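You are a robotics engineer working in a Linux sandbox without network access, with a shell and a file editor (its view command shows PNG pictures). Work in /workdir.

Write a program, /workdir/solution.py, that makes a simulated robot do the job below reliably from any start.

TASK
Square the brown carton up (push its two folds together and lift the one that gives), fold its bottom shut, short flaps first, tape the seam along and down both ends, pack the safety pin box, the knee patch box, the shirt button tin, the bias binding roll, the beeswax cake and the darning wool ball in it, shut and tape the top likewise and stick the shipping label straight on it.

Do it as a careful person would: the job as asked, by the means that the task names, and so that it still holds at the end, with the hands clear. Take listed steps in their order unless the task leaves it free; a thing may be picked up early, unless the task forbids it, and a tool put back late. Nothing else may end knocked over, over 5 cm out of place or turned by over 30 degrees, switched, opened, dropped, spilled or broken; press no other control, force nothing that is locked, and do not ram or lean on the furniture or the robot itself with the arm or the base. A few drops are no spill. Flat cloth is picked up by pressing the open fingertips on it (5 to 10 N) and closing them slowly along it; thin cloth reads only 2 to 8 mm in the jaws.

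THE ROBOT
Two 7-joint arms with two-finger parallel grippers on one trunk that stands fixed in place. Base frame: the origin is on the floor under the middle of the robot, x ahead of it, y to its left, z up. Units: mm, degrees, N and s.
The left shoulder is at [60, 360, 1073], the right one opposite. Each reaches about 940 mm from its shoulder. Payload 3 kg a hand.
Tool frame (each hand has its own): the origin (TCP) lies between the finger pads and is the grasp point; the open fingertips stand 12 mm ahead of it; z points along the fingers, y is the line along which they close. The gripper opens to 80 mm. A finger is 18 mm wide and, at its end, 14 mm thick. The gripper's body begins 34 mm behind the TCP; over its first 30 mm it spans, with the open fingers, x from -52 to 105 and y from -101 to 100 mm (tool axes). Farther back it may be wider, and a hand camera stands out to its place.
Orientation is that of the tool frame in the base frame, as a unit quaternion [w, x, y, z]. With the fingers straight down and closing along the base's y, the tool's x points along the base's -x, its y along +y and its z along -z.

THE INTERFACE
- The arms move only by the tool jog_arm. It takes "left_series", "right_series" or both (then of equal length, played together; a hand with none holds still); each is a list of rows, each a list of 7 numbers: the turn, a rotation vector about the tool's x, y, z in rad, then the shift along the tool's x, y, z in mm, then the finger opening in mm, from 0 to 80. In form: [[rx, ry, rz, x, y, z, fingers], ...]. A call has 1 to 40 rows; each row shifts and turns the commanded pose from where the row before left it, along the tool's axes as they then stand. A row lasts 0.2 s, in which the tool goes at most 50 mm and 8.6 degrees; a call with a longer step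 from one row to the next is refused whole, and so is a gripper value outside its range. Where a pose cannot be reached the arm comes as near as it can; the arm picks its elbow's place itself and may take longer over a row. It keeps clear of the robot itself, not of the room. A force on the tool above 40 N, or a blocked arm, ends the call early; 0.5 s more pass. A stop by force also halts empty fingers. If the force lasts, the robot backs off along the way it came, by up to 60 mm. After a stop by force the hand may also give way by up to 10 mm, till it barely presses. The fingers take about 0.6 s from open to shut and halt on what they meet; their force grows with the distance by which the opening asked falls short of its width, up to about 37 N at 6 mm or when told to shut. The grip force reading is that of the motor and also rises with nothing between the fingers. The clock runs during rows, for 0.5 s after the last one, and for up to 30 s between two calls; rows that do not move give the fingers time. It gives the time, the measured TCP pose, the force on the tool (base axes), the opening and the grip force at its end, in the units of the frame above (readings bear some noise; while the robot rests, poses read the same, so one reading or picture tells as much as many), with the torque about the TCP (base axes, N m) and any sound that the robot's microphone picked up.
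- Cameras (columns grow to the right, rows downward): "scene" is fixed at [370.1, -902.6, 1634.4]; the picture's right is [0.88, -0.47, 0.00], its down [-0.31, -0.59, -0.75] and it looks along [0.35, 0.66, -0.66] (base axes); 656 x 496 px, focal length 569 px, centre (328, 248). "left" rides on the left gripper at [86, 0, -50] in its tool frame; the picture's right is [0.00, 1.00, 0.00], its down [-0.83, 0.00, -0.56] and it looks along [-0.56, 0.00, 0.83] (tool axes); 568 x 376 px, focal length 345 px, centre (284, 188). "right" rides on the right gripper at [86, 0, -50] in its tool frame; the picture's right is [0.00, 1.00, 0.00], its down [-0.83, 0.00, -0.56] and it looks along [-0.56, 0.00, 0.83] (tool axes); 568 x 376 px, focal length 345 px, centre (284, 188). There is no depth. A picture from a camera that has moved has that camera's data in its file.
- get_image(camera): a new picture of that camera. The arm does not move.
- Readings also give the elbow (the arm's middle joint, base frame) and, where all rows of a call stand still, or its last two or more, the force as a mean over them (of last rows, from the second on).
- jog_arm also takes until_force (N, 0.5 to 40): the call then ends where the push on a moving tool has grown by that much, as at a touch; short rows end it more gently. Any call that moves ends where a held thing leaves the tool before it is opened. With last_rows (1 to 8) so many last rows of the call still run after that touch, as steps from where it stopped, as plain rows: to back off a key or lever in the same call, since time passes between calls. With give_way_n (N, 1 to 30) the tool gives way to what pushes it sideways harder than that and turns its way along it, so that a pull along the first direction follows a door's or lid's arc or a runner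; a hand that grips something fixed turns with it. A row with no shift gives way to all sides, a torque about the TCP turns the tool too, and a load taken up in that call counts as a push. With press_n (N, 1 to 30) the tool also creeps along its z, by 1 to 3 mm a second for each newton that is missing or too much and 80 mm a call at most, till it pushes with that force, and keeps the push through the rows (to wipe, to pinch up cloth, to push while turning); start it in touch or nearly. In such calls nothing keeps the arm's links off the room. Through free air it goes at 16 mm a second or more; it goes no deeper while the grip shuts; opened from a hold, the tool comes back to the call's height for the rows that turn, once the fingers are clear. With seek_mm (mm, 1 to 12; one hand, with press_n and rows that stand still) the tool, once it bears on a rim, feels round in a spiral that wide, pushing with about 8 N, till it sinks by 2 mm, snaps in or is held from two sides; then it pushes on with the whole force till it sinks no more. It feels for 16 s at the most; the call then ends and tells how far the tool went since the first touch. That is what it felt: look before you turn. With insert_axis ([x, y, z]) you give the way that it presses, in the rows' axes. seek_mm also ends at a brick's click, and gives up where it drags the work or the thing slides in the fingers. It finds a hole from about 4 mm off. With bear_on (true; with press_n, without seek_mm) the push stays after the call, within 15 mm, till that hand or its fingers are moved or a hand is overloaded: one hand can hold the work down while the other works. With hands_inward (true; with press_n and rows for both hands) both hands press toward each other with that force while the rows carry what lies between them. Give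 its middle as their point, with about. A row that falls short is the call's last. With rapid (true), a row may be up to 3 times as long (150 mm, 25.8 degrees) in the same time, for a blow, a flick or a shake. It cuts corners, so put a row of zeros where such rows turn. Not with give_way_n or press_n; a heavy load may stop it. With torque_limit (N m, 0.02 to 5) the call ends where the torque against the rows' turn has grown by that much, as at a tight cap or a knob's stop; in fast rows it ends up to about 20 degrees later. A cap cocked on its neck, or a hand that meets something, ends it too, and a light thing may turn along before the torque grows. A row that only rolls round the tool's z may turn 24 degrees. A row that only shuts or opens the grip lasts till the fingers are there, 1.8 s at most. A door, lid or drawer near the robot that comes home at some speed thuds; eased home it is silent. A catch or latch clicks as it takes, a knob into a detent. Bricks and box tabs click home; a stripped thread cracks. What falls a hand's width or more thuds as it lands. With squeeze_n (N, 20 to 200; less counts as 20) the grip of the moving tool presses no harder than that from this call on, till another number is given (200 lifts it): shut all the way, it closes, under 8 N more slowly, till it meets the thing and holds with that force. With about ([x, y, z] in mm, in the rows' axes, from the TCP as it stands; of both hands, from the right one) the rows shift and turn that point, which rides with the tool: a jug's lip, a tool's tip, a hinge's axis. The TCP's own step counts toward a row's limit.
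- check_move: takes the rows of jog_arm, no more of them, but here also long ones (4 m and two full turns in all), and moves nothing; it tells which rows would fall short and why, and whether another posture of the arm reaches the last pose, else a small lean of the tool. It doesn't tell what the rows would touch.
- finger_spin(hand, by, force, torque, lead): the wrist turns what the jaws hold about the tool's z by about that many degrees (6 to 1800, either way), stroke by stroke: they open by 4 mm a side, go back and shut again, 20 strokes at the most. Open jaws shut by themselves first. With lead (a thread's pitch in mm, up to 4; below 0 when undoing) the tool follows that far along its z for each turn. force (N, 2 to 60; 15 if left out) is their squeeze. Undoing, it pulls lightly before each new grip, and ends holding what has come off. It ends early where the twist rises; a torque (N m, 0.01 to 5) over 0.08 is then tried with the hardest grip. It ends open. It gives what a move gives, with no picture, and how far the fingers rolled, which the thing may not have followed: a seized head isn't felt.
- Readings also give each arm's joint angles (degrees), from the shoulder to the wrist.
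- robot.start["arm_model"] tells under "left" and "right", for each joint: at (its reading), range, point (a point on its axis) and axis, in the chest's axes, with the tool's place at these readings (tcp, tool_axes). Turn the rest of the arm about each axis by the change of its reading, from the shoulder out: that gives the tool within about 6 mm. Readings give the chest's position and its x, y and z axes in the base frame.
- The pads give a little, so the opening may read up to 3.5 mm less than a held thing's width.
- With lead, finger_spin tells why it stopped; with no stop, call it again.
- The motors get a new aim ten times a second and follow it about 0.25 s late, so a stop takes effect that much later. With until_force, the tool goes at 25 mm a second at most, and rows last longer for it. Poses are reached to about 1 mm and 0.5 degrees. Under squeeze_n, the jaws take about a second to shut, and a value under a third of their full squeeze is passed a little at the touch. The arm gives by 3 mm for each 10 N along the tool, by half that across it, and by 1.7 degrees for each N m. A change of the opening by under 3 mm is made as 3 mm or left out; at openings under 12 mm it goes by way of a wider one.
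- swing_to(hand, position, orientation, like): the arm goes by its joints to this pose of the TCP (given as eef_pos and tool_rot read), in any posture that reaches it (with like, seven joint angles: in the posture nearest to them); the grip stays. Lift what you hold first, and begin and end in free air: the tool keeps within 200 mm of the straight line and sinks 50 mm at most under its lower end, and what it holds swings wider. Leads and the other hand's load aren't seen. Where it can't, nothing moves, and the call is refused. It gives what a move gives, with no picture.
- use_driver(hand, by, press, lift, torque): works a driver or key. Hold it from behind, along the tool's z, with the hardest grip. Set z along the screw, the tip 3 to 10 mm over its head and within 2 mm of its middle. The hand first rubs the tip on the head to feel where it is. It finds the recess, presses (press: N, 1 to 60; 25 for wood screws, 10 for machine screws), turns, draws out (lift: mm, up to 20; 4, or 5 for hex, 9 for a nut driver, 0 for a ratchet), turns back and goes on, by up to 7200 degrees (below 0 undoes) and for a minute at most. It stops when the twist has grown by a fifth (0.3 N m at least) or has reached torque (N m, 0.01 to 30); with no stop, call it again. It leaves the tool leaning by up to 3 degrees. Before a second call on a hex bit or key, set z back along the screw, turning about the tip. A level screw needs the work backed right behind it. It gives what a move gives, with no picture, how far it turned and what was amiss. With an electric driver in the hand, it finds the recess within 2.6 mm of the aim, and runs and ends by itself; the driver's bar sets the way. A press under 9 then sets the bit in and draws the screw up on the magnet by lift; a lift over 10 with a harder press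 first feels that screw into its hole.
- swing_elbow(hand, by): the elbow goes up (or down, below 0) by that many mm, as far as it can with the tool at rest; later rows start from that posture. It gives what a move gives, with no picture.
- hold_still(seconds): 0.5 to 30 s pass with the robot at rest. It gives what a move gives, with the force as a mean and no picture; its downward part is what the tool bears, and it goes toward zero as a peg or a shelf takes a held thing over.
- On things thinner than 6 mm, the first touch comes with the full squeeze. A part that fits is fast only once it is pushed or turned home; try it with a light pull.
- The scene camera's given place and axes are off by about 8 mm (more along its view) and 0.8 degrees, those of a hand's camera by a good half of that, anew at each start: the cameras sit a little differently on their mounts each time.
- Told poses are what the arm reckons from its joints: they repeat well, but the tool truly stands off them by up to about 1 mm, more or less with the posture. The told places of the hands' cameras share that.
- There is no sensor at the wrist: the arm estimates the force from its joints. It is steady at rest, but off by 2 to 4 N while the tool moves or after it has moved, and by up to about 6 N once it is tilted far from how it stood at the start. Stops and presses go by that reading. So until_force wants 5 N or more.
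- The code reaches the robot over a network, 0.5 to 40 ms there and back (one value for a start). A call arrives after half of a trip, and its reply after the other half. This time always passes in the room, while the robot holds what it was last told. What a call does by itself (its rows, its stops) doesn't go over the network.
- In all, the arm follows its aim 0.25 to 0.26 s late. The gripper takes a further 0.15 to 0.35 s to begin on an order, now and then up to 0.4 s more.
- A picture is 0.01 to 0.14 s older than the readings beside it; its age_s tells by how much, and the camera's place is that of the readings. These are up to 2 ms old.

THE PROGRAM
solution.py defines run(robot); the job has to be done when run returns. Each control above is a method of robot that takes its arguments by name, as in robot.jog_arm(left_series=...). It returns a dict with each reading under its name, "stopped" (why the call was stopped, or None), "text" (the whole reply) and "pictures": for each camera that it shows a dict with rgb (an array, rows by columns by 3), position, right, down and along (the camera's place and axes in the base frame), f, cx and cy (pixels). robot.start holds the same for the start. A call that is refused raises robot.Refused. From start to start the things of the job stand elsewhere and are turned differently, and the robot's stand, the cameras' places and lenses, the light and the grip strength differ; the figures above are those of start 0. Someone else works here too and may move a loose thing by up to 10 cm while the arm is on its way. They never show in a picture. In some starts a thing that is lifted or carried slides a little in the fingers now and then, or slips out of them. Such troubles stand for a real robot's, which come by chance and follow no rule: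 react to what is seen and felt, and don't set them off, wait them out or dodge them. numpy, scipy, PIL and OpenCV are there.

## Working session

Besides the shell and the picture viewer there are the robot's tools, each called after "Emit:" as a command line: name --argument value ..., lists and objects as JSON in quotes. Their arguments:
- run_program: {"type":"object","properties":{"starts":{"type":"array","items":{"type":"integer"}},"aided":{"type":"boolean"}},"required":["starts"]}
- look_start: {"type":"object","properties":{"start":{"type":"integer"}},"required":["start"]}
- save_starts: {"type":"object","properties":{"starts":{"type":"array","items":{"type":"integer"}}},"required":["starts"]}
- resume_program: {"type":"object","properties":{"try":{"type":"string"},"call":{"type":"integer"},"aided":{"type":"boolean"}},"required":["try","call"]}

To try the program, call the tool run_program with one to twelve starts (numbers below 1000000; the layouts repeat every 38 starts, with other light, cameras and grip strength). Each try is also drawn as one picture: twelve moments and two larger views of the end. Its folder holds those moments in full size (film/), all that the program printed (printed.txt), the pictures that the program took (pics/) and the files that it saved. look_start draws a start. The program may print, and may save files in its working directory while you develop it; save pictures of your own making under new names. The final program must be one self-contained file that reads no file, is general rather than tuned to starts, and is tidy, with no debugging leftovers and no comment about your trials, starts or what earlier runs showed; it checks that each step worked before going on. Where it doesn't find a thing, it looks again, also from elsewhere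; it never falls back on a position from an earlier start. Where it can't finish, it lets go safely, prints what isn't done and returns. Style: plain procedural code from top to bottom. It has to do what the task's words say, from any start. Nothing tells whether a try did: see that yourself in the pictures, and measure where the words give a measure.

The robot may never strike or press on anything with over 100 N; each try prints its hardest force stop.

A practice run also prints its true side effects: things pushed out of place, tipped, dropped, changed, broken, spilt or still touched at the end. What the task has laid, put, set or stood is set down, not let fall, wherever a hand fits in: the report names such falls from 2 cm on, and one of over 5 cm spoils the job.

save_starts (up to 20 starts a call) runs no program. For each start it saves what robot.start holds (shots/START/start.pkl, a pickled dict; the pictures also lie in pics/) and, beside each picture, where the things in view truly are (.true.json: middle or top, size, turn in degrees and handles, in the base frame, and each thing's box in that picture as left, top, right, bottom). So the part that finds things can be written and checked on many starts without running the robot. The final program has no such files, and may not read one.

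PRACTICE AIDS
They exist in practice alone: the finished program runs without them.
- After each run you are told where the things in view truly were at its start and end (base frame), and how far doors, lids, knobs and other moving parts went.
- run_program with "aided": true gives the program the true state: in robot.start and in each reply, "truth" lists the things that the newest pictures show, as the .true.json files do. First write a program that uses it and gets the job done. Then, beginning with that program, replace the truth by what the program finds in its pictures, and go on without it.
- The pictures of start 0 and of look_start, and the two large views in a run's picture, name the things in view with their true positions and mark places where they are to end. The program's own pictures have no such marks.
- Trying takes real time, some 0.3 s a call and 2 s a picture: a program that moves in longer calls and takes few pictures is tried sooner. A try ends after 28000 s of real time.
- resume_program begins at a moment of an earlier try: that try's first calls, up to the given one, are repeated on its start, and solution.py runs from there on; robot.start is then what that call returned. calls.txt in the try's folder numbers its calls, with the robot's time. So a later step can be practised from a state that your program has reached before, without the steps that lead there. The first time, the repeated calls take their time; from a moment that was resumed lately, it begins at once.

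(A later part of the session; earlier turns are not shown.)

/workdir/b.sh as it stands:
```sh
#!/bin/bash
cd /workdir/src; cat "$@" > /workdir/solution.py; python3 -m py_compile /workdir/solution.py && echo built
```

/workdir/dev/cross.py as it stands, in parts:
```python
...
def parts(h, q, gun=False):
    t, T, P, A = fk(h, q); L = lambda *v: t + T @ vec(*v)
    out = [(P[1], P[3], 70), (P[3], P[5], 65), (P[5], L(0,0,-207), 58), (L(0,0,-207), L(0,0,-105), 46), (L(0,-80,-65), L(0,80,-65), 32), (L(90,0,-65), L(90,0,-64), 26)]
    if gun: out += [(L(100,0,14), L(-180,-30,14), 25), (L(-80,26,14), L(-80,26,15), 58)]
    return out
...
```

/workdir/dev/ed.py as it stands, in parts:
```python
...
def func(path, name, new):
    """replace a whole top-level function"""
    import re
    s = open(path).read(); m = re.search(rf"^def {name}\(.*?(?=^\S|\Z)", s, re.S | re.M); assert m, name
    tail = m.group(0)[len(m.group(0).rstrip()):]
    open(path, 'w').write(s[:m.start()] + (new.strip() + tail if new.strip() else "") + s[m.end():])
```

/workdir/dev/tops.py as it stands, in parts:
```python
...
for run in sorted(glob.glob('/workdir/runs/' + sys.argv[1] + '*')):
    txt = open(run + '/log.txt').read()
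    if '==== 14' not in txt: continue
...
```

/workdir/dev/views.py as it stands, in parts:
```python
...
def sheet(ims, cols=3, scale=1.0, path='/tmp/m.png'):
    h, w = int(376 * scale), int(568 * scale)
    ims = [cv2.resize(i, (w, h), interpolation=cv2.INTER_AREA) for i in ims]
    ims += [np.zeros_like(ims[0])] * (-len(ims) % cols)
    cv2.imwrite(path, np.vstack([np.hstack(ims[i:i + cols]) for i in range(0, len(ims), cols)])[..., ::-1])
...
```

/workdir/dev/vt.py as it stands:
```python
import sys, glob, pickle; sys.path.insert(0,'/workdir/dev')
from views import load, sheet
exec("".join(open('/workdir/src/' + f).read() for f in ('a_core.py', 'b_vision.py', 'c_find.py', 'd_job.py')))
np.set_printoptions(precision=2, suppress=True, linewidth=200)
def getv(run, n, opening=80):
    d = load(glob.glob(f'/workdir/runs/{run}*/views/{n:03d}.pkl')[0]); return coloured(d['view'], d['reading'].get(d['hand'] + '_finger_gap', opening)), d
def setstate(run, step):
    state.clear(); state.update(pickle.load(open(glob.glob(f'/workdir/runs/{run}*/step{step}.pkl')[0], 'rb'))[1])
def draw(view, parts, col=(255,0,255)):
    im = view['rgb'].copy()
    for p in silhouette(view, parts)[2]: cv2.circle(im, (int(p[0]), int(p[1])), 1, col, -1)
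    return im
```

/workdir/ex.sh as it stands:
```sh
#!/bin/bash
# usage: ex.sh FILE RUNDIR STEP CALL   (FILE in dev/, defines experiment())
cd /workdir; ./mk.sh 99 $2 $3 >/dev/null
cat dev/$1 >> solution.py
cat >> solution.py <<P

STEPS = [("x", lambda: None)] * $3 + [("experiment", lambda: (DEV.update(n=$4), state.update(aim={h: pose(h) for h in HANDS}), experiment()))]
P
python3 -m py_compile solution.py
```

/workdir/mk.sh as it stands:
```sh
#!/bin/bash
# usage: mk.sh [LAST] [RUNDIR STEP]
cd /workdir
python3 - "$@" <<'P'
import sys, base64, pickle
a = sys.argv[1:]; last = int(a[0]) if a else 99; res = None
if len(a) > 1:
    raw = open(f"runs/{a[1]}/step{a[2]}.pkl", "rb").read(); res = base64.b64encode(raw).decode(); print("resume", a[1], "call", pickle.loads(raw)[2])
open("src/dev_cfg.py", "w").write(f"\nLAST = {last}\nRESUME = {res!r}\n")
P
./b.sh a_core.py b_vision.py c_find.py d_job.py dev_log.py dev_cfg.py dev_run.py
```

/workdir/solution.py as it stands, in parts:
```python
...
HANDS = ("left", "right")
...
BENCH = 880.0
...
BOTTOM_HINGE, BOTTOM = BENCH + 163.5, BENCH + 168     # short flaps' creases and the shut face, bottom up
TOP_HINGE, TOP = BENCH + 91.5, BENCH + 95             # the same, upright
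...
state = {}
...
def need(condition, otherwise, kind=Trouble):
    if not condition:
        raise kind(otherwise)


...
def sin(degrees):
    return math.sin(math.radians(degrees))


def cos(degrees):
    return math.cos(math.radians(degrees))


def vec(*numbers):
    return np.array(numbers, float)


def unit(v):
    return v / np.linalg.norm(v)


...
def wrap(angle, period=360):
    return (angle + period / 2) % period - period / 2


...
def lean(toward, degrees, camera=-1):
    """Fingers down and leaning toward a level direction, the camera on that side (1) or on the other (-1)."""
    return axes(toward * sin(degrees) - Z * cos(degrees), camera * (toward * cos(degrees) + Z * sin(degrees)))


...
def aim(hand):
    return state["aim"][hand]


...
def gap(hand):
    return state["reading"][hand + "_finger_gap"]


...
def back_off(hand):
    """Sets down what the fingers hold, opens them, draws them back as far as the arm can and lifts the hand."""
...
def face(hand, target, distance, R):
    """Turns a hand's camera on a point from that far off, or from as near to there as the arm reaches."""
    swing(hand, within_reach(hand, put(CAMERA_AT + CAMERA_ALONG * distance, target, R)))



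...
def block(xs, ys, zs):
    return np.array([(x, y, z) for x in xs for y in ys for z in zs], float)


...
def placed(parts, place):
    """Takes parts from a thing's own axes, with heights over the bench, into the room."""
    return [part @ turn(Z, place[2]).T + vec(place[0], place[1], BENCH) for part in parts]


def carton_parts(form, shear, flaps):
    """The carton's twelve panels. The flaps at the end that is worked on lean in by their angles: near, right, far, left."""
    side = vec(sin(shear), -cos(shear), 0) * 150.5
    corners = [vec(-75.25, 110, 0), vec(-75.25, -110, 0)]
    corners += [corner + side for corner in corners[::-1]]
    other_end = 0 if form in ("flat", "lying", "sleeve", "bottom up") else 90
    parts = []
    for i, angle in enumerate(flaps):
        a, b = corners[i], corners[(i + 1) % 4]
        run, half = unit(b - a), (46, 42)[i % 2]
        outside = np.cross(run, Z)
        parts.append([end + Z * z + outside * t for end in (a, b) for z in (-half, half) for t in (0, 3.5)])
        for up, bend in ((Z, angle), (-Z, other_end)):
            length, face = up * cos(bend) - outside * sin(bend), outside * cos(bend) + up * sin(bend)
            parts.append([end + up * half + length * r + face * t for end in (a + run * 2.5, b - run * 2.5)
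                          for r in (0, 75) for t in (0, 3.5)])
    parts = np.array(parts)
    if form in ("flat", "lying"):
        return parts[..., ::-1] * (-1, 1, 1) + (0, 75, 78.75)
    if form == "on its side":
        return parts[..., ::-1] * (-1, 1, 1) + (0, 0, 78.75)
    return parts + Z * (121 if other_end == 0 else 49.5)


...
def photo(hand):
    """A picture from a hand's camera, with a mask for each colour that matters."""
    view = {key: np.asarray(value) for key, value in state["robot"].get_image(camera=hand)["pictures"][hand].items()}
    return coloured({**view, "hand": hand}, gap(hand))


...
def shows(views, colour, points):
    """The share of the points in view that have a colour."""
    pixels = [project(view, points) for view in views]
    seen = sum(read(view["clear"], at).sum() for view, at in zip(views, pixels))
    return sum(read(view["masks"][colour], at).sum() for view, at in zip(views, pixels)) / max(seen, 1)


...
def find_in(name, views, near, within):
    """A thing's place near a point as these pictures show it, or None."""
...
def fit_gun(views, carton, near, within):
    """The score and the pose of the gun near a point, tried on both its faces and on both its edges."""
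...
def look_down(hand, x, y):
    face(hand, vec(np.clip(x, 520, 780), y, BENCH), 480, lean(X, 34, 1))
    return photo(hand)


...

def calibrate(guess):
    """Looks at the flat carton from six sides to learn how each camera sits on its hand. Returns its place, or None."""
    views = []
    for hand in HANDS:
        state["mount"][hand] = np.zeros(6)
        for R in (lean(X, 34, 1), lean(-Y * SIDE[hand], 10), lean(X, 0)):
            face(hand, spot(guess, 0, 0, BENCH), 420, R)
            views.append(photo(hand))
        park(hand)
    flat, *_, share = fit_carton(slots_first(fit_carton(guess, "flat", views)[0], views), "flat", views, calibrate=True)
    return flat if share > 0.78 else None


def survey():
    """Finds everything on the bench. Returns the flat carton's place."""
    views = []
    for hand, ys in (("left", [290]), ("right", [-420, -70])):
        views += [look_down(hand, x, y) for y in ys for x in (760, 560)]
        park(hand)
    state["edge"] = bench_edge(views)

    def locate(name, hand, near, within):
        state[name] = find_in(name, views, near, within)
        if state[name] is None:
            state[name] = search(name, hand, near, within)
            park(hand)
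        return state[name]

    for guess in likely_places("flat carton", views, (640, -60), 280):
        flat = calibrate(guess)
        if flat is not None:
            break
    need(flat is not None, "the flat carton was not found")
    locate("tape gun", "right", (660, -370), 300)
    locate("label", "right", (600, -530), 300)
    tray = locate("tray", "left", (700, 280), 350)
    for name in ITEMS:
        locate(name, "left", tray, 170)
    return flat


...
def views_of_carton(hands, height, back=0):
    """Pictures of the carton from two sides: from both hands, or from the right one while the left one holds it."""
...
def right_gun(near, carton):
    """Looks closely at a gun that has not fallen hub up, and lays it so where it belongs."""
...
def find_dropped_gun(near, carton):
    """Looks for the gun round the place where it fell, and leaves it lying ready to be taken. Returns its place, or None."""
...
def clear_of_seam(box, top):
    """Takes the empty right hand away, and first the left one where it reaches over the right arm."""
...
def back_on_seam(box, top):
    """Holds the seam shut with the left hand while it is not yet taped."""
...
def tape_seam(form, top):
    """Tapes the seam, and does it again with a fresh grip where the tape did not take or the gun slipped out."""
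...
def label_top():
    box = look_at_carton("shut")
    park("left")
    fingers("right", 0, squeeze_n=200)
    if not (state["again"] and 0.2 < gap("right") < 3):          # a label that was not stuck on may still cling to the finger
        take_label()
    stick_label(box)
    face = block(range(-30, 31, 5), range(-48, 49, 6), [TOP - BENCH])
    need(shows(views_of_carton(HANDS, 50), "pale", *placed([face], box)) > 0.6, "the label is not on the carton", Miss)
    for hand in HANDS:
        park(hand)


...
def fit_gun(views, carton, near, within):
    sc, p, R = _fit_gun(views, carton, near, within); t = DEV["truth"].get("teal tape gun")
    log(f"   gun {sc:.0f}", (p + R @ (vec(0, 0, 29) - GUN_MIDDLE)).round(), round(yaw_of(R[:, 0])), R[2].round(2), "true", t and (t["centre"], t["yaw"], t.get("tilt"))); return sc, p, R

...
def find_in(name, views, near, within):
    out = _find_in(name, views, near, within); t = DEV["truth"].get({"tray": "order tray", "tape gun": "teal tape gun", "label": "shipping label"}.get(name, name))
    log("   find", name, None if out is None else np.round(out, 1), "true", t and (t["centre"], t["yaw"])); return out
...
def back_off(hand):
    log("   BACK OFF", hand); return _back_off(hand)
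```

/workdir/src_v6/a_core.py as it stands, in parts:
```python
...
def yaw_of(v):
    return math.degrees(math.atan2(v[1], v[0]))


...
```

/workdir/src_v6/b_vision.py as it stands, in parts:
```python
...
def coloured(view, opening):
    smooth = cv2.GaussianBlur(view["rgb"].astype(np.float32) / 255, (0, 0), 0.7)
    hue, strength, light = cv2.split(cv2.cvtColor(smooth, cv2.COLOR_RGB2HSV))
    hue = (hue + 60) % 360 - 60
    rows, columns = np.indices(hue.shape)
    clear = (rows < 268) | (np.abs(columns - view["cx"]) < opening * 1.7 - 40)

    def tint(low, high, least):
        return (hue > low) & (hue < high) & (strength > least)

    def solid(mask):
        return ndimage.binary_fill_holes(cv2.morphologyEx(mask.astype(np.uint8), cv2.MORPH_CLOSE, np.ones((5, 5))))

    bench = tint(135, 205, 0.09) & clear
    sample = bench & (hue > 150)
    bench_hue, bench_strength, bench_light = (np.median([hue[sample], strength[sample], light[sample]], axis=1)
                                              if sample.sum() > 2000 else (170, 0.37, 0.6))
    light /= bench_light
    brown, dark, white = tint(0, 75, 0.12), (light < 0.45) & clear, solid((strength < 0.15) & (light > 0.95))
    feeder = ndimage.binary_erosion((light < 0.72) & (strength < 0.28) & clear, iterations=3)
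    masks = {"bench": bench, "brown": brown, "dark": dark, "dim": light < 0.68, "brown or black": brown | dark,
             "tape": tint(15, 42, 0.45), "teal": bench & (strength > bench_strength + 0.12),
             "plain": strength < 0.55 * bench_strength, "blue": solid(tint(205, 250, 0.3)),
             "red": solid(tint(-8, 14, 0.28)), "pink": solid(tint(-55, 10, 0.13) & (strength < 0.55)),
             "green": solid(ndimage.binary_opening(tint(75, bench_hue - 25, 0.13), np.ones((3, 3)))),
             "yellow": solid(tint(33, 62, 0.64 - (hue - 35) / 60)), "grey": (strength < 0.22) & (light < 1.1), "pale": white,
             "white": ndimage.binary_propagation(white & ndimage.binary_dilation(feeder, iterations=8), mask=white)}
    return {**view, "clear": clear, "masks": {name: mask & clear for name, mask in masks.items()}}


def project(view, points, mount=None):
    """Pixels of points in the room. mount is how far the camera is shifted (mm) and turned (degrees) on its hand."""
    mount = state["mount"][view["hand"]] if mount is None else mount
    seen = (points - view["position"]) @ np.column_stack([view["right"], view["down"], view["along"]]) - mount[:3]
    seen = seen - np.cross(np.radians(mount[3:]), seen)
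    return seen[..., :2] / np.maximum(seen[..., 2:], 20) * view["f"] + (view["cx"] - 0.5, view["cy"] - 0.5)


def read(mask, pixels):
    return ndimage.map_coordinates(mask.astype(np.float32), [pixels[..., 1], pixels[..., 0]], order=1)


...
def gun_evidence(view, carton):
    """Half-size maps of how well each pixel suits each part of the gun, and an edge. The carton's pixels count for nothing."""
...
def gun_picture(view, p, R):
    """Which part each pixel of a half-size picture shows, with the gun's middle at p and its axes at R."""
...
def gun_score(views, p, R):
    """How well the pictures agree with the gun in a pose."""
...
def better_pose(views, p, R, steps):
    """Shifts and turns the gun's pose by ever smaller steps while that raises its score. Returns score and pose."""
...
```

View /tmp/walls.png

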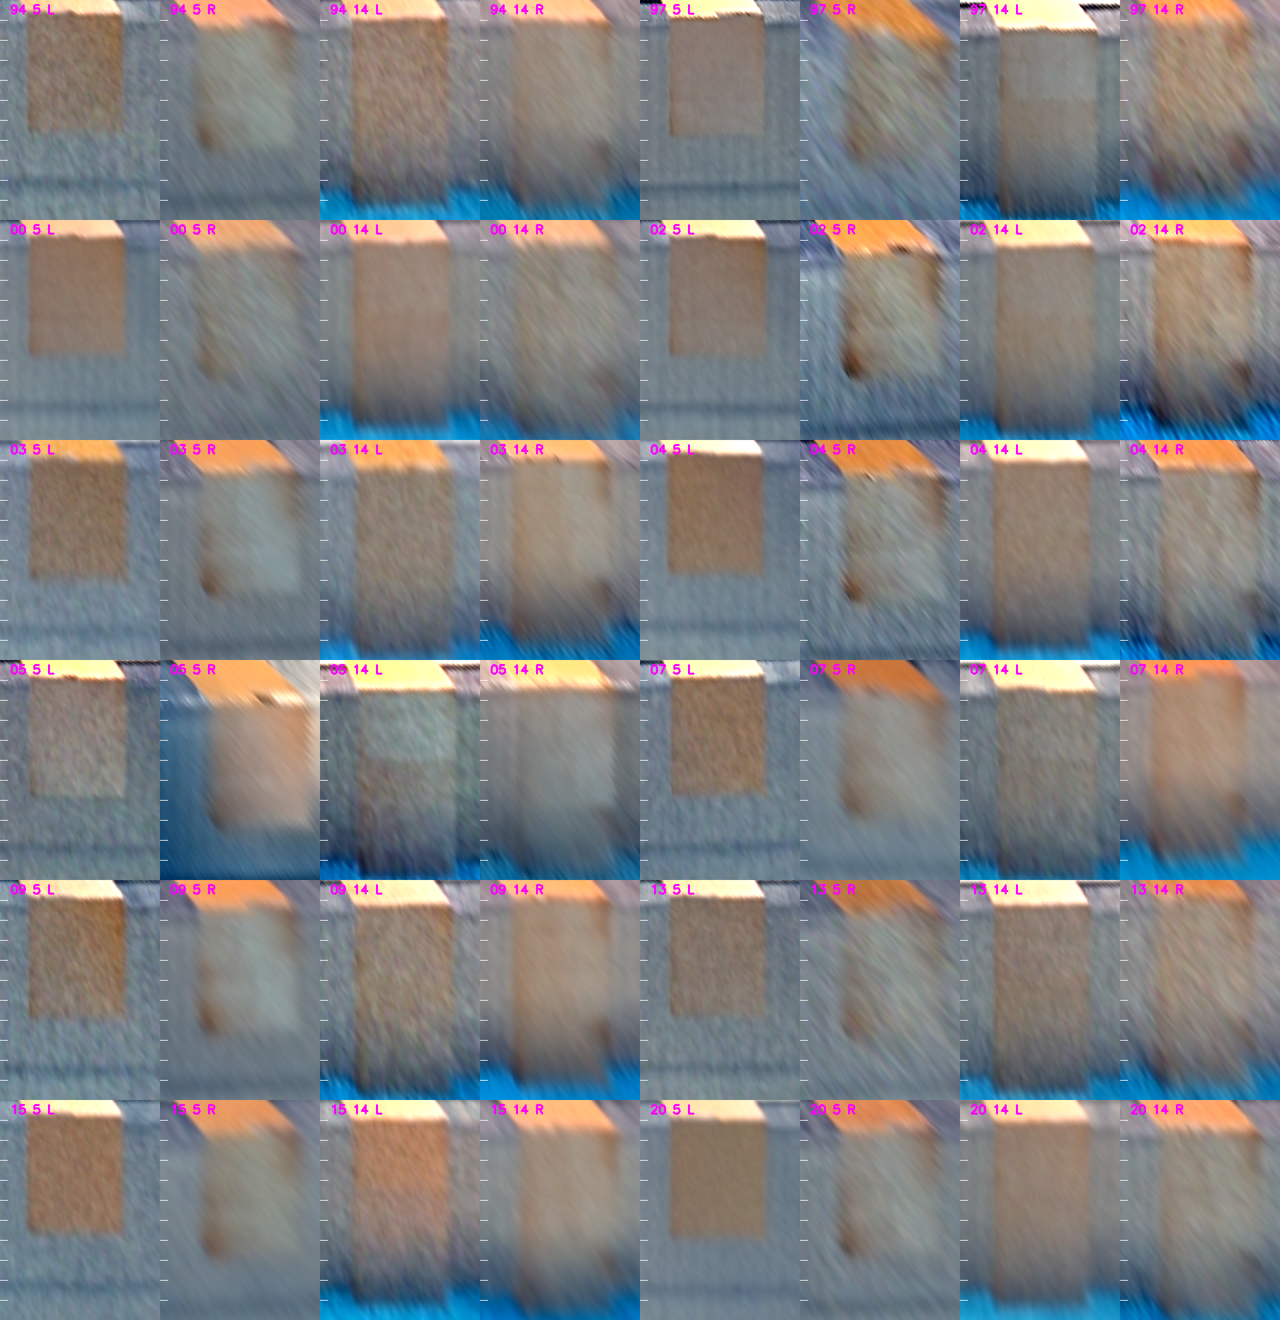

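View /tmp/m.png

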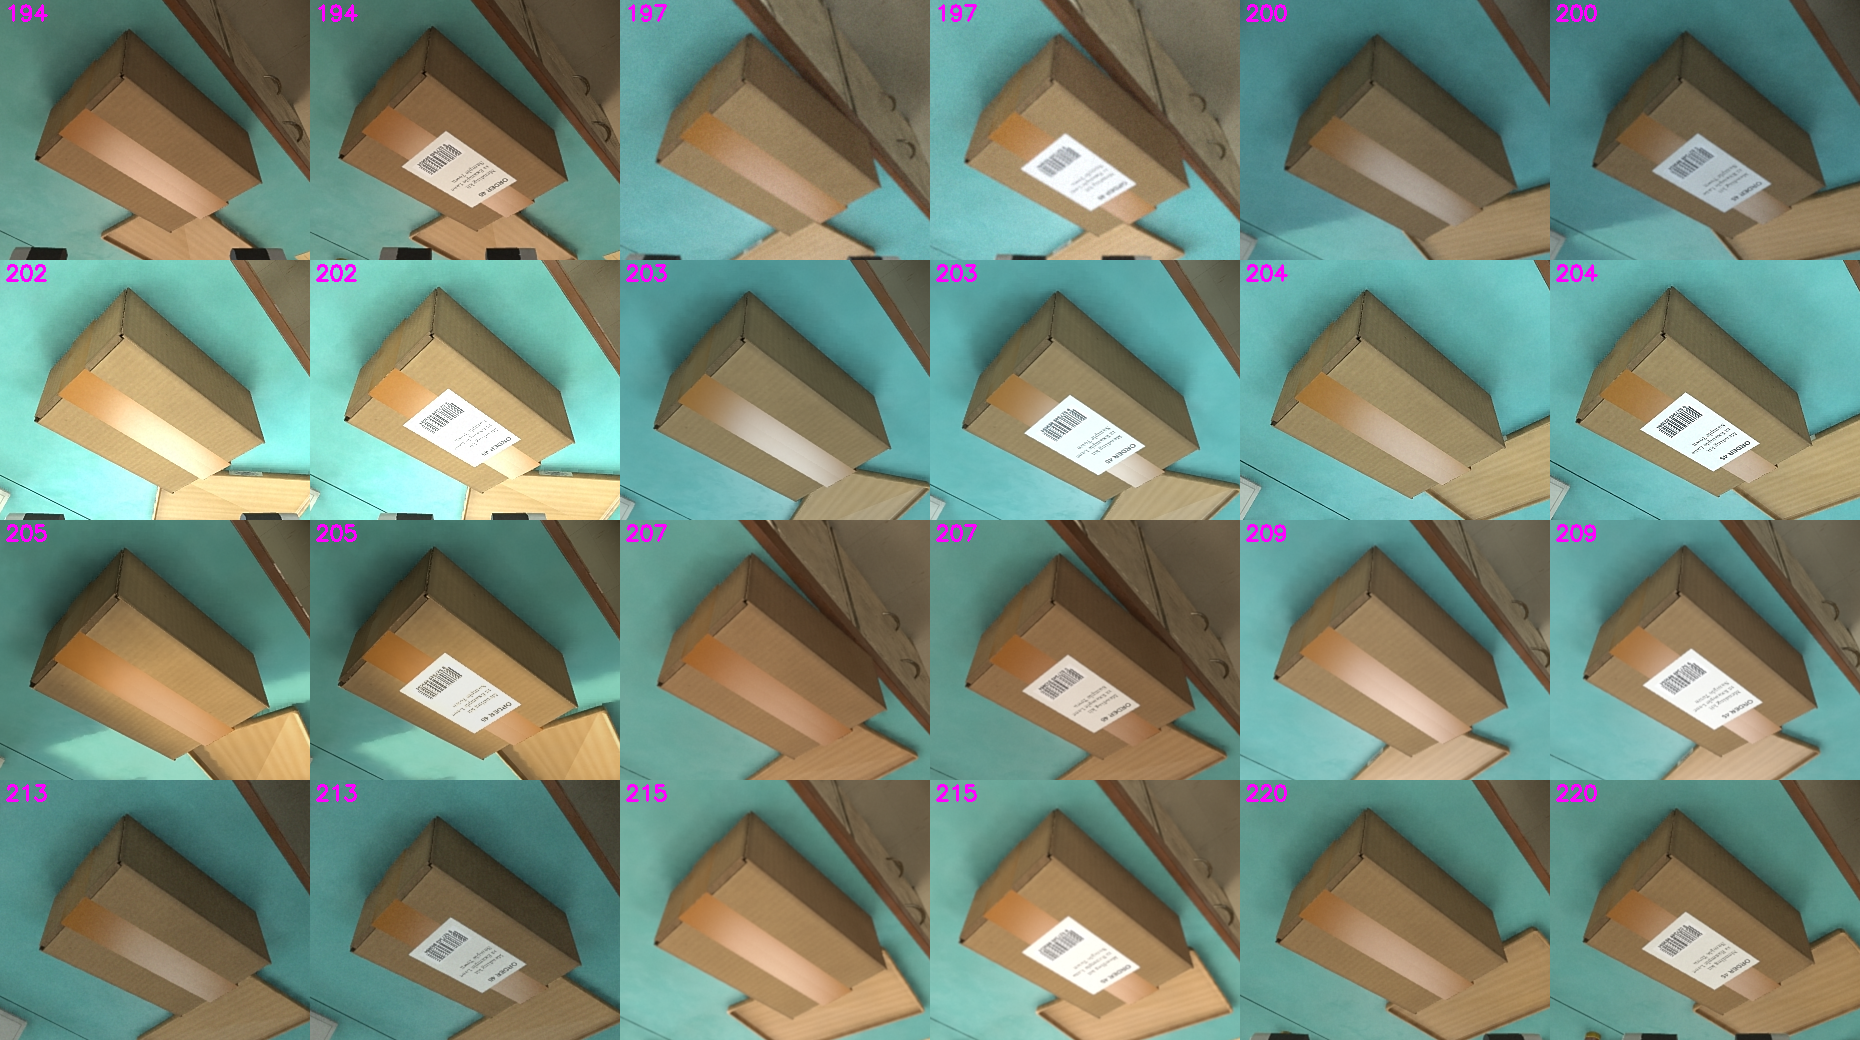

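```bash
cd /workdir; ./b.sh a_core.py b_vision.py c_find.py d_job.py; python3 - <<'E'
import ast, re
src = open('solution.py').read(); tree = ast.parse(src)
names = set()
for n in tree.body:
    if isinstance(n, (ast.FunctionDef, ast.ClassDef)): names.add(n.name)
    elif isinstance(n, ast.Assign):
        for t in n.targets:
            for m in ast.walk(t):
                if isinstance(m, ast.Name): names.add(m.id)
used = [m.id for m in ast.walk(tree) if isinstance(m, ast.Name) and isinstance(m.ctx, ast.Load)]
print("unused", [n for n in names if n not in used])
import builtins
local = {m.id for m in ast.walk(tree) if isinstance(m, ast.Name) and isinstance(m.ctx, ast.Store)} | {a.arg for a in ast.walk(tree) if isinstance(a, ast.arg)} | {f.name for f in ast.walk(tree) if isinstance(f, (ast.FunctionDef, ast.ClassDef))}
print("undefined", {u for u in used if u not in local and not hasattr(builtins, u)})
print("long", [(i + 1, len(l)) for i, l in enumerate(src.splitlines()) if len(l) > 130], len(src.splitlines()))
for f in ast.walk(tree):
    if isinstance(f, ast.FunctionDef):
        st = {m.id for m in ast.walk(f) if isinstance(m, ast.Name) and isinstance(m.ctx, ast.Store)} | {a.arg for a in f.args.args}
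        ld = {m.id for m in ast.walk(f) if isinstance(m, ast.Name) and isinstance(m.ctx, ast.Load)}
        if st - ld - {'_'}: print(f.name, 'unused locals', st - ld - {'_'})
        sh = (st & names) - {'_'}
        if sh: print(f.name, 'shadows', sh)
masks = re.findall(r'"([a-z ]+)": ', src[src.index('masks = {"bench"'):src.index('def project')])
print({m: src.count(f'"{m}"') for m in masks})
E
grep -n "#" solution.py | cut -c1-150; sed -n '/^def grip_fallen_gun/,/^def clear_of_seam/p;/^def tape_seam/,/^# ----/p' solution.py
```

```text
built
unused []
undefined {'cv2', 'math', 'np', 'trouble', 'least_squares', 'Rotation', 'itertools', 'ndimage', 'contextlib'}
long [] 1741
carton_parts shadows {'run', 'face'}
fit_shape shadows {'calibrate'}
fit_carton shadows {'calibrate'}
label_top shadows {'face'}
{'bench': 6, 'brown': 7, 'dark': 6, 'dim': 2, 'brown or black': 2, 'tape': 7, 'teal': 6, 'plain': 2, 'blue': 2, 'red': 2, 'pink': 2, 'green': 2, 'yellow': 2, 'grey': 2, 'pale': 3, 'white': 2, 'clear': 8, 'masks': 10}
20:WRIST, REACH = 207, 780                               # from the TCP back to the wrist, and an easy reach from the shoulder to it
25:BOTTOM_HINGE, BOTTOM = BENCH + 163.5, BENCH + 168     # short flaps' creases and the shut face, bottom up
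26:TOP_HINGE, TOP = BENCH + 91.5, BENCH + 95             # the same, upright
28:# Points and directions in the tool frame
30:TIP_EDGE = np.array([-9.0, 0.0, 12.0])                # the fingertips' edge away from the camera
31:ROLLER = np.array([-185.5, -31.5, 14.5])              # the held tape gun's roller
38:ITEMS = {   # grips: the directions, in the item's axes, along which the fingers may lie, and its width between them
47:CELL = 4                                              # the map of the bench that pictures are laid on
70:# ---------------------------------------------------------------- geometry
143:# ---------------------------------------------------------------- moving the arms
344:# ---------------------------------------------------------------- shapes, as lists of convex parts
390:GUN_LOOKS = [   # the gun's parts with their colours and their layers, from the plate up
395:FEEDER = block((-57, 86), (-59, 59), (0, 75))         # in the label's axes, with the label's overhanging end
397:THINGS = {   # colour, parts, and the angle after which the thing looks the same again
409:MARKS = {    # points at which a thing shows a colour of its own; the gun's hub is of the bench's colour
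415:# ---------------------------------------------------------------- seeing
593:# ---------------------------------------------------------------- seeing the tape gun in any pose
663:# ---------------------------------------------------------------- finding things
807:# ---------------------------------------------------------------- squaring the carton up
883:            lagging = [way[2], vec(*goal[:2], (flat[2] + goal[2]) / 2)]        # the carton turns less than the hand
1025:# ---------------------------------------------------------------- folding flaps
1081:    pushed = box - across * (12 if hinge == BOTTOM_HINGE else 7)        # folding the far flap draws the carton nearer
1145:# ---------------------------------------------------------------- turning the carton
1201:# ---------------------------------------------------------------- taping
1203:GUN_UPRIGHT = (vec(680, -420, 1180), axes(heading(-45), Z))       # the gun is turned through this pose, well over the bench
1435:# ---------------------------------------------------------------- packing
1555:# ---------------------------------------------------------------- labelling
1620:# ---------------------------------------------------------------- the job
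1625:    state["slant"] = min(stretch("left", state["work"], 730) / 3, 10)     # the left hand leans to reach over a far carton
1691:    if not (state["again"] and 0.2 < gap("right") < 3):          # a label that was not stuck on may still cling to the finger
def grip_fallen_gun(point, R, opening, width, squeeze):
    way = [(point - R[:, 2] * mm, R, opening) for mm in (150, 45, 0)]
    swing("right", within_reach("right", way[0]), way[1:])
    move(right=way[1:2], mm=20)
    move(right=way[2:], mm=5, until_force=8)
    need(np.linalg.norm(aim("right")[0] - point) < 10, "the fingers met the tape gun", Miss)
    fingers("right", 0, squeeze_n=squeeze)
    need(abs(gap("right") - width) < 7, "the fingers did not get the tape gun", Miss)


def turn_gun_over(middle, lie, goal):
    """Lifts a gun that lies on a face by its handle's end, so lightly that it hangs, and lays it down from its nose, hub up."""
    def lowering(angle, height):
        return spot(goal, 150 - 288 * sin(angle), -18, BENCH + 40 + height * cos(angle)), lean(sides(goal)[0], 45 - angle / 2)

    end, down = middle + lie @ (HANDLE_END - GUN_MIDDLE), unit(lie[:, 1] * lie[2, 1] - Z)
    R, high = axes(down, np.cross(lie[:, 1], down)) @ turn(Y, 15), vec(600, goal[1], 1310)
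    grip_fallen_gun(end, R, 48, 22, 20)
    arc = [(end + heading(yaw_of(lie[:, 0])) * 200 * (1 - cos(a)) + Z * 350 * sin(a), R) for a in range(10, 91, 10)]
    move(right=[within_reach("right", waypoint) for waypoint in (*arc, (high, R))], mm=15)
    swing("right", (high, lean(sides(goal)[0], 0)), [lowering(0, 330), lowering(90, 0)])
    move(right=[lowering(0, 330), lowering(0, 280)], mm=15, deg=3)
    move(right=[lowering(0, 215)], mm=5, until_force=5)
    move(right=[lowering(angle, aim("right")[0][2] - BENCH - 40) for angle in range(10, 91, 10)], mm=10, deg=3)
    fingers("right", 48)
    move(right=[at_height(aim("right"), 1130)])


def lay_gun_flat(middle, lie, goal):
    """Takes a gun that stands on an edge by its roll, and sets it down leaning so far that it settles on its plate."""
    up = np.sign(lie[2, 1])
    held, in_hand = vec(-17, 36 * up, 0), axes(-Y * up, -X)
    grip_fallen_gun(middle + lie @ held, lie @ in_hand, 80, 52, 200)
    leaning = turn(Z, goal[2]) @ turn(X, 46 * up)
    way = [(spot(goal, 37, 25 - 60 * up, BENCH + height) + leaning @ held, leaning @ in_hand) for height in (280, 110, 45)]
    move(right=[within_reach("right", at_height(aim("right"), 1200))], mm=20)
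    swing("right", way[0], way)
    move(right=way[1:2], mm=20)
    move(right=way[2:], mm=5, until_force=6)
    fingers("right", 80)
    back = shifted(aim("right"), -aim("right")[1][:, 2] * 60)
    move(right=[back], mm=6)
    move(right=[at_height(back, 1130)])


def right_gun(near, carton):
    """Looks closely at a gun that has not fallen hub up, and lays it so where it belongs."""
    views = []
    for R in (lean(X, 34, 1), lean(Y, 10), lean(X, 0)):
        face("right", near, 380, R)
        views.append(photo("right"))
    _, middle, lie = fit_gun(views, carton, near, 90)
    try:
        (turn_gun_over if abs(lie[2, 1]) < 0.7 else lay_gun_flat)(middle, lie, np.minimum(state["gun's home"], (700, 0, 90)))
    except Miss:
        back_off("right")


def find_dropped_gun(near, carton):
    """Looks for the gun round the place where it fell, and leaves it lying ready to be taken. Returns its place, or None."""
    for _ in range(5):
        for y in np.minimum(near[1] - vec(80, 230, -70), -280):
            views = [look_down("right", x, y) for x in (760, 560)]
            gun = find_in("tape gun", views, near, 320)
            if gun is not None:
                return vec(*gun[:2], wrap(gun[2] - 55) + 55)
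            score, middle, _ = fit_gun(views, carton, near, 350)
            if score > 600:
                right_gun(middle, carton)
                near = aim("right")[0]
                break
        else:
            break
    return None


def clear_of_seam(box, top):
def tape_seam(form, top):
    """Tapes the seam, and does it again with a fresh grip where the tape did not take or the gun slipped out."""
    for _ in range(6):
        box = look_at_carton(form, ["right"])
        try:
            take_gun()
            if state["taped"] != top:
                run_tape(box, top)
            put_gun_back()
            if state["taped"] == top:
                return
            print("Once more: the tape did not take all the way.")
            back_on_seam(box, top)
        except Slip:
            print("Once more: the tape gun slipped out of the fingers.")
            near = aim("right")[0]
            clear_of_seam(box, top)
            back_on_seam(box, top)
            state["tape gun"] = find_dropped_gun(near, *placed([block((-95, 95), (-128, 128), (0, top + 5 - BENCH))], box))
            if state["tape gun"] is None:
                need(state["taped"] == TOP, "the tape gun was not found where it fell")
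                state.pop("gun's home")
                return print("The tape gun could not be put back.")
        except Miss as miss:
            raise Trouble(f"{miss} with the tape gun") from None
    raise Trouble("the tape does not take")


# ---------------------------------------------------------------- packing
```

```bash
cd /workdir; grep -H "left the tool" runs/{09[2-9],10*,11[0-4]}_start*/log.txt | sed -E 's/runs\///; s/\/log.txt//; s/F=[^ ]+ //g; s/<stopped in row/row/; s/: the held thing.*//' | cut -c1-150 | awk '{k=$1; sub(/^[0-9]+_/,"",k); if(!(k in s)){s[k]=1; print}}'
```

```text
093_start57:[204] set_in_carton:1302 jog t=432 |l 666,232,1105.8 g=40.9 <heard: thud> row 7 (left hand)
093_start63:[371] run_tape:1153 jog t=806 |l 590,56,991.2 g=36.0 |r 597,-179,1122.6 g=0.0 TIGHT r j5=-156 row 28 (right hand)
093_start68:[127] put_gun_back:1121 jog t=273 |r 588,-433,1067.2 g=0.0 <heard: thud> row 26 (right hand)
106_start61:[155] take_gun:1135 jog t=311 |r 590,-314,1033.0 g=0.0 row 4 (right hand)
107_start61:[131] put_gun_back:1143 jog t=274 |r 668,-368,1198.4 g=0.0 <heard: thud> row 7 (right hand)
108_start61:[152] take_gun:1136 jog t=312 |r 585,-315,1024.8 g=0.0 row 4 (right hand)
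109_start103:[334] take_gun:1136 jog t=698 |l 594,38,991.6 g=36.0 |r 666,-440,1053.3 g=0.0 <heard: thud> row 6 (right hand)
109_start81:[108] press:1171 jog t=219 |l 593,2,1067.0 g=35.5 |r 587,-170,1195.3 g=0.0 row 1 (right hand)
109_start81:[128] run_tape:1178 jog t=256 |r 646,-488,1073.0 g=0.0 <heard: thud> row 3 (right hand)
109_start81:[313] set_in_carton:1368 jog t=646 |l 730,123,1013.3 g=39.4 row 4 (left hand)
111_start154:[112] take_gun:1161 jog t=221 |l 583,60,1067.4 g=35.5 |r 515,-385,1015.3 g=0.0 row 3 (right hand)
111_start154:[360] run_tape:1203 jog t=756 |l 587,63,991.9 g=35.8 |r 596,-158,1122.5 g=0.0 row 28 (right hand)
111_start172:[131] put_gun_back:1169 jog t=274 |r 657,-362,1206.9 g=0.0 <heard: thud> row 6 (right hand)
114_start207:[134] take_gun:1232 jog t=277 |r 676,-380,1023.0 g=0.0 row 4 (right hand)
114_start207:[371] take_gun:1232 jog t=779 |r 676,-380,1015.3 g=0.0 row 3 (right hand)
```

```bash
cd /workdir; python3 - <<'E'
import sys; sys.path.insert(0,'dev'); from ed import *
func(D, 'right_gun', '''def right_gun(near, carton):
    """Looks closely at a gun that has not fallen hub up, and lays it so where it belongs."""
    views = []
    for R in (lean(X, 34, 1), lean(Y, 10), lean(X, 0)):
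        face("right", near, 380, R)
        views.append(photo("right"))
    score, middle, lie = fit_gun(views, carton, near, 90)
    lay_down = turn_gun_over if abs(lie[2, 1]) < 0.7 else lay_gun_flat
    try:
        need(score > GUN_SEEN, "the tape gun was not seen again", Miss)
        lay_down(middle, lie, np.minimum(state["gun's home"], (700, 0, 90)))
    except Miss as miss:
        print(f"Once more: {miss}.")
        back_off("right")
''')
func(D, 'find_dropped_gun', '''def find_dropped_gun(near, carton, tries=4):
    """Looks for the gun round the place where it fell, and leaves it lying ready to be taken. Returns its place, or None."""
    for y in np.minimum(near[1] - vec(80, 230, -70), -280):
        views = [look_down("right", x, y) for x in (760, 560)]
        gun = find_in("tape gun", views, near, 320)
        if gun is not None:
            return vec(*gun[:2], wrap(gun[2] - 55) + 55)
        score, middle, _ = fit_gun(views, carton, near, 350)
        if score > GUN_SEEN and tries:
            right_gun(middle, carton)
            return find_dropped_gun(aim("right")[0], carton, tries - 1)
    return None
''')
sub(B, '''# ---------------------------------------------------------------- seeing the tape gun in any pose

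''', '''# ---------------------------------------------------------------- seeing the tape gun in any pose

GUN_SEEN = 600                                        # the least score at which a pose of the gun is believed


''')
sub(B, '''        run, half = unit(b - a), (46, 42)[i % 2]
        outside = np.cross(run, Z)''', '''        along, half = unit(b - a), (46, 42)[i % 2]
        outside = np.cross(along, Z)''')
sub(B, '''            length, face = up * cos(bend) - outside * sin(bend), outside * cos(bend) + up * sin(bend)
            parts.append([end + up * half + length * r + face * t for end in (a + run * 2.5, b - run * 2.5)''',
'''            length, normal = up * cos(bend) - outside * sin(bend), outside * cos(bend) + up * sin(bend)
            parts.append([end + up * half + length * r + normal * t for end in (a + along * 2.5, b - along * 2.5)''')
sub(D, '''    face = block(range(-30, 31, 5), range(-48, 49, 6), [TOP - BENCH])
    need(shows(views_of_carton(HANDS, 50), "pale", *placed([face], box))''', '''    patch = block(range(-30, 31, 5), range(-48, 49, 6), [TOP - BENCH])
    need(shows(views_of_carton(HANDS, 50), "pale", *placed([patch], box))''')
sub(C, 'def calibrate(guess):', 'def calibrate_cameras(guess):')
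sub(C, 'flat = calibrate(guess)', 'flat = calibrate_cameras(guess)')
E
for p in "172 BOTTOM bottom_up" "154 TOP shut"; do set -- $p; cat > dev/e$1.py <<E

def experiment():
    state["gun's home"] = state["tape gun"]; top = $2; box = state["box"]
    if top == BOTTOM: state["taped"] = top
    state["opening"].update(right=30, left=gap("left"))
    near = aim("right")[0]; clear_of_seam(box, top); back_on_seam(box, top)
    state["tape gun"] = find_dropped_gun(near, *placed([block((-95, 95), (-128, 128), (0, top + 5 - BENCH))], box))
    need(state["tape gun"] is not None, "lost")
    tape_seam("${3/_/ }", top)
E
done; ./ex.sh e172.py 111_start172 4 131; tail -12 solution.py | cut -c1-160
```

```text
    log("   BACK OFF", hand); return _back_off(hand)

def experiment():
    state["gun's home"] = state["tape gun"]; top = BOTTOM; box = state["box"]
    if top == BOTTOM: state["taped"] = top
    state["opening"].update(right=30, left=gap("left"))
    near = aim("right")[0]; clear_of_seam(box, top); back_on_seam(box, top)
    state["tape gun"] = find_dropped_gun(near, *placed([block((-95, 95), (-128, 128), (0, top + 5 - BENCH))], box))
    need(state["tape gun"] is not None, "lost")
    tape_seam("bottom up", top)

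STEPS = [("x", lambda: None)] * 4 + [("experiment", lambda: (DEV.update(n=131), state.update(aim={h: pose(h) for h in HANDS}), experiment()))]
```

Emit:
resume_program --try "111_start172" --call 131 --aided true

```text
start 172: the program ran to its end; ended at 307 s after 15 calls; force stops 0; side effects: none; picture: runs/115_start172/film.png
truly, at the start (base frame, mm): brown carton middle [635.0, -60.0, 882.0], turned -90.0 degrees; safety pin box middle [665.0, 319.0, 896.0], turned -75.0 degrees; brown carton inside top [595.0, -60.0, 958.0], turned -90.0 degrees; knee patch box middle [683.0, 228.0, 898.0], turned -83.0 degrees; shirt button tin middle [700.0, 138.0, 897.0], turned -75.0 degrees; bias binding roll middle [755.0, 336.0, 899.0], turned -83.0 degrees; beeswax cake middle [773.0, 246.0, 896.0], turned -75.0 degrees; darning wool ball middle [791.0, 156.0, 901.0], turned -83.0 degrees; shipping label middle [584.0, -560.0, 955.0], turned -90.0 degrees; order tray middle [728.0, 237.0, 887.0], turned -79.0 degrees; brown carton back bottom flap middle [551.0, -210.0, 891.0], turned to 0.0 degrees (shut 90.0, open 0.0); brown carton back wall middle [635.0, -210.0, 891.0], turned to 178.0 degrees (shut 90.0, open 0.0); brown carton front bottom flap middle [551.0, -60.0, 882.0], turned to 0.0 degrees (shut 90.0, open 0.0); brown carton left bottom flap middle [555.0, -25.0, 888.0], turned to 0.0 degrees (shut 90.0, open 0.0); brown carton left wall middle [635.0, -25.0, 888.0], turned to 2.0 degrees (shut 90.0, open 0.0); brown carton back top flap middle [719.0, -210.0, 891.0], turned to 0.0 degrees (shut 90.0, open 0.0)
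truly, at the end (base frame, mm): brown carton middle [512.0, -71.0, 1001.0], turned -83.0 degrees; safety pin box middle [665.0, 319.0, 896.0], turned -75.0 degrees; brown carton inside top [588.0, -62.0, 1041.0], turned -83.0 degrees; knee patch box middle [683.0, 228.0, 898.0], turned -83.0 degrees; shirt button tin middle [700.0, 138.0, 897.0], turned -75.0 degrees; bias binding roll middle [755.0, 336.0, 899.0], turned -83.0 degrees; beeswax cake middle [773.0, 246.0, 896.0], turned -75.0 degrees; darning wool ball middle [791.0, 156.0, 901.0], turned -83.0 degrees; shipping label middle [584.0, -560.0, 955.0], turned -90.0 degrees; teal tape gun middle [574.0, -420.0, 941.0], turned 116.0 degrees; gummed tape dispenser lever middle [705.0, 672.0, 1066.0], turned to -0.0 degrees (shut 0.0, open 65.0); brown carton right wall middle [602.0, -172.0, 1001.0], turned to 90.4 degrees (shut 90.0, open 0.0); brown carton right bottom flap middle [597.0, -135.0, 1043.0], turned to 90.0 degrees (shut 90.0, open 0.0); rubber stamp middle [670.0, 510.0, 919.0], turned -90.0 degrees; label feeder middle [610.0, -560.0, 917.0], turned -90.0 degrees; brown carton front bottom flap middle [550.0, -67.0, 1047.0], turned to 90.3 degrees (shut 90.0, open 0.0)
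truly, parts that move: brown carton back bottom flap turns from 90 (shut) to 0 (open) degrees: 0 at the start, -10.3 to 90.3 on the way, 90.3 at the end; brown carton back wall turns from 90 (shut) to 0 (open) degrees: 178 at the start, 89.5 to 178 on the way, 89.6 at the end; brown carton front bottom flap turns from 90 (shut) to 0 (open) degrees: 0 at the start, -7.1 to 90.3 on the way, 90.3 at the end; brown carton left bottom flap turns from 90 (shut) to 0 (open) degrees: 0 at the start, 0 to 90 on the way, 90 at the end; brown carton left wall turns from 90 (shut) to 0 (open) degrees: 2 at the start, 2 to 90.5 on the way, 90.4 at the end; brown carton back top flap turns from 90 (shut) to 0 (open) degrees: 0 at the start, -0.8 to 1.4 on the way, 1.1 at the end; brown carton front top flap turns from 90 (shut) to 0 (open) degrees: 0 at the start, 0 to 2.2 on the way, 0.9 at the end; brown carton left top flap turns from 90 (shut) to 0 (open) degrees: 0 at the start, -1.4 to 0 on the way, -1.3 at the end
TROUBLE in experiment no posture reaches a pose
```

```bash
cd /workdir; cut -c1-220 runs/115_start172/log.txt | tail -22
```

```text
==== 4 experiment call 92 cpu 1 [ 6.019e+02 -6.120e+01  1.000e-01]
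[132] clear_of_seam:1396 jog t=276 |r 657,-362,1207.1 F=3.5,-2.7,0.8 g=49.7 C[512, -71, 1001]/-83/90 
[133] park:323 swi t=280 |r 421,-430,1230.0 F=1.7,-0.3,-0.8 g=49.7 q=-10,-34,-0,128,-0,86,-11
[134] face:340 swi t=284 |r 719,-443,1270.4 F=0.7,-1.5,-0.6 g=49.7 q=-1,0,-7,101,6,45,-191
[135] look_down:670 photo right
[136] face:340 swi t=287 |r 519,-443,1270.7 F=1.9,-0.7,0.3 g=49.7 q=22,-40,-27,134,-20,49,-175
[137] look_down:670 photo right
   find tape gun None true ([574.0, -420.0, 941.0], 116.0)
   gun 1308 [ 574. -417.  939.] 114 [-0.43 -0.29 -0.86] true ([574.0, -420.0, 941.0], 116.0, 154)
[138] face:340 swi t=296 |r 528,-385,1210.4 F=1.3,-1.5,-0.2 g=49.7 q=-1,-34,-3,144,1,37,-184
[139] right_gun:1366 photo right
[140] face:340 swi t=299 |r 569,-558,1157.8 F=1.0,-0.1,-1.0 g=49.7 q=-14,-0,-11,106,9,79,-116
[141] right_gun:1366 photo right
[142] face:340 swi t=303 |r 442,-385,1184.4 F=1.4,-0.6,-0.2 g=49.7 q=-4,-32,-0,133,0,79,-4
[143] right_gun:1366 photo right
   gun 1058 [ 554. -405.  936.] 127 [-0.02 -0.6  -0.8 ] true ([574.0, -420.0, 941.0], 116.0, 154)
TROUBLE no posture reaches a pose ['do:1715', '<lambda>:1846', 'experiment:1842', 'find_dropped_gun:1386', 'right_gun:1371', 'turn_gun_over:1333', 'grip_fallen_gun:1318', 'swing:313', 'swing_straight:307']
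[144] run:1821 photo scene
[145] run:1821 photo left
[146] run:1821 photo right
```

```bash
cd /workdir/dev; cat > g9.py <<'E'
import vt, time, sys
from vt import *
setstate('111_start172', 4)
carton = placed([block((-95, 95), (-128, 128), (0, 173))], state["box"])[0]
V = [getv('115_start172', n)[0] for n in (135, 137, 139, 141, 143)]
E = [gun_evidence(v, carton) for v in V]
sc, p, R = vt.fit_gun(V[:2], carton, vec(650, -350, 0), 350)
def rep(w, sc, p, R): print(w, round(sc), (p + R @ (vec(0, 0, 29) - vt.GUN_MIDDLE)).round(), round(yaw_of(R[:, 0])), R[2].round(2), [round(gun_score([e], p, R)) for e in E])
rep('first', sc, p, R)
a = vt.better_pose(E[2:], p, R, (4, 2, 1)); rep('close', *a)
b = vt.better_pose(E, p, R, (4, 2, 1)); rep('all', *b)
c = vt.fit_gun(V[2:], carton, p, 90); rep('anew', *c)
ims = []
for _, p, R in (b, c):
  for v, e in zip(V, E):
    pic = vt.gun_picture(e, p, R); im = v['rgb'].copy(); big = cv2.resize(pic, im.shape[1::-1], interpolation=cv2.INTER_NEAREST)
    im[cv2.morphologyEx(big, cv2.MORPH_GRADIENT, np.ones((2, 2))) > 0] = (255, 0, 255)
    cc = project(v, p[None])[0].astype(int); im = cv2.copyMakeBorder(im, 200, 200, 200, 200, 0)[cc[1] + 200 - 120:cc[1] + 200 + 120, cc[0] + 200 - 181:cc[0] + 200 + 181]; ims.append(im)
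sheet(ims, 5, 0.6)
E
OMP_NUM_THREADS=1 python3 g9.py
```

```text
first 1627 [ 575. -417.  937.] 118 [-0.38 -0.33 -0.86] [1383, 1871, 2263, 2007, 2814]
close 2508 [ 574. -415.  937.] 117 [-0.35 -0.35 -0.87] [1288, 1860, 2267, 2281, 2975]
all 2139 [ 574. -417.  937.] 117 [-0.35 -0.35 -0.87] [1332, 1863, 2300, 2171, 3029]
anew 1052 [ 554. -400.  945.] 138 [ 0.41 -0.41 -0.81] [281, 248, 565, 1312, 1278]
```

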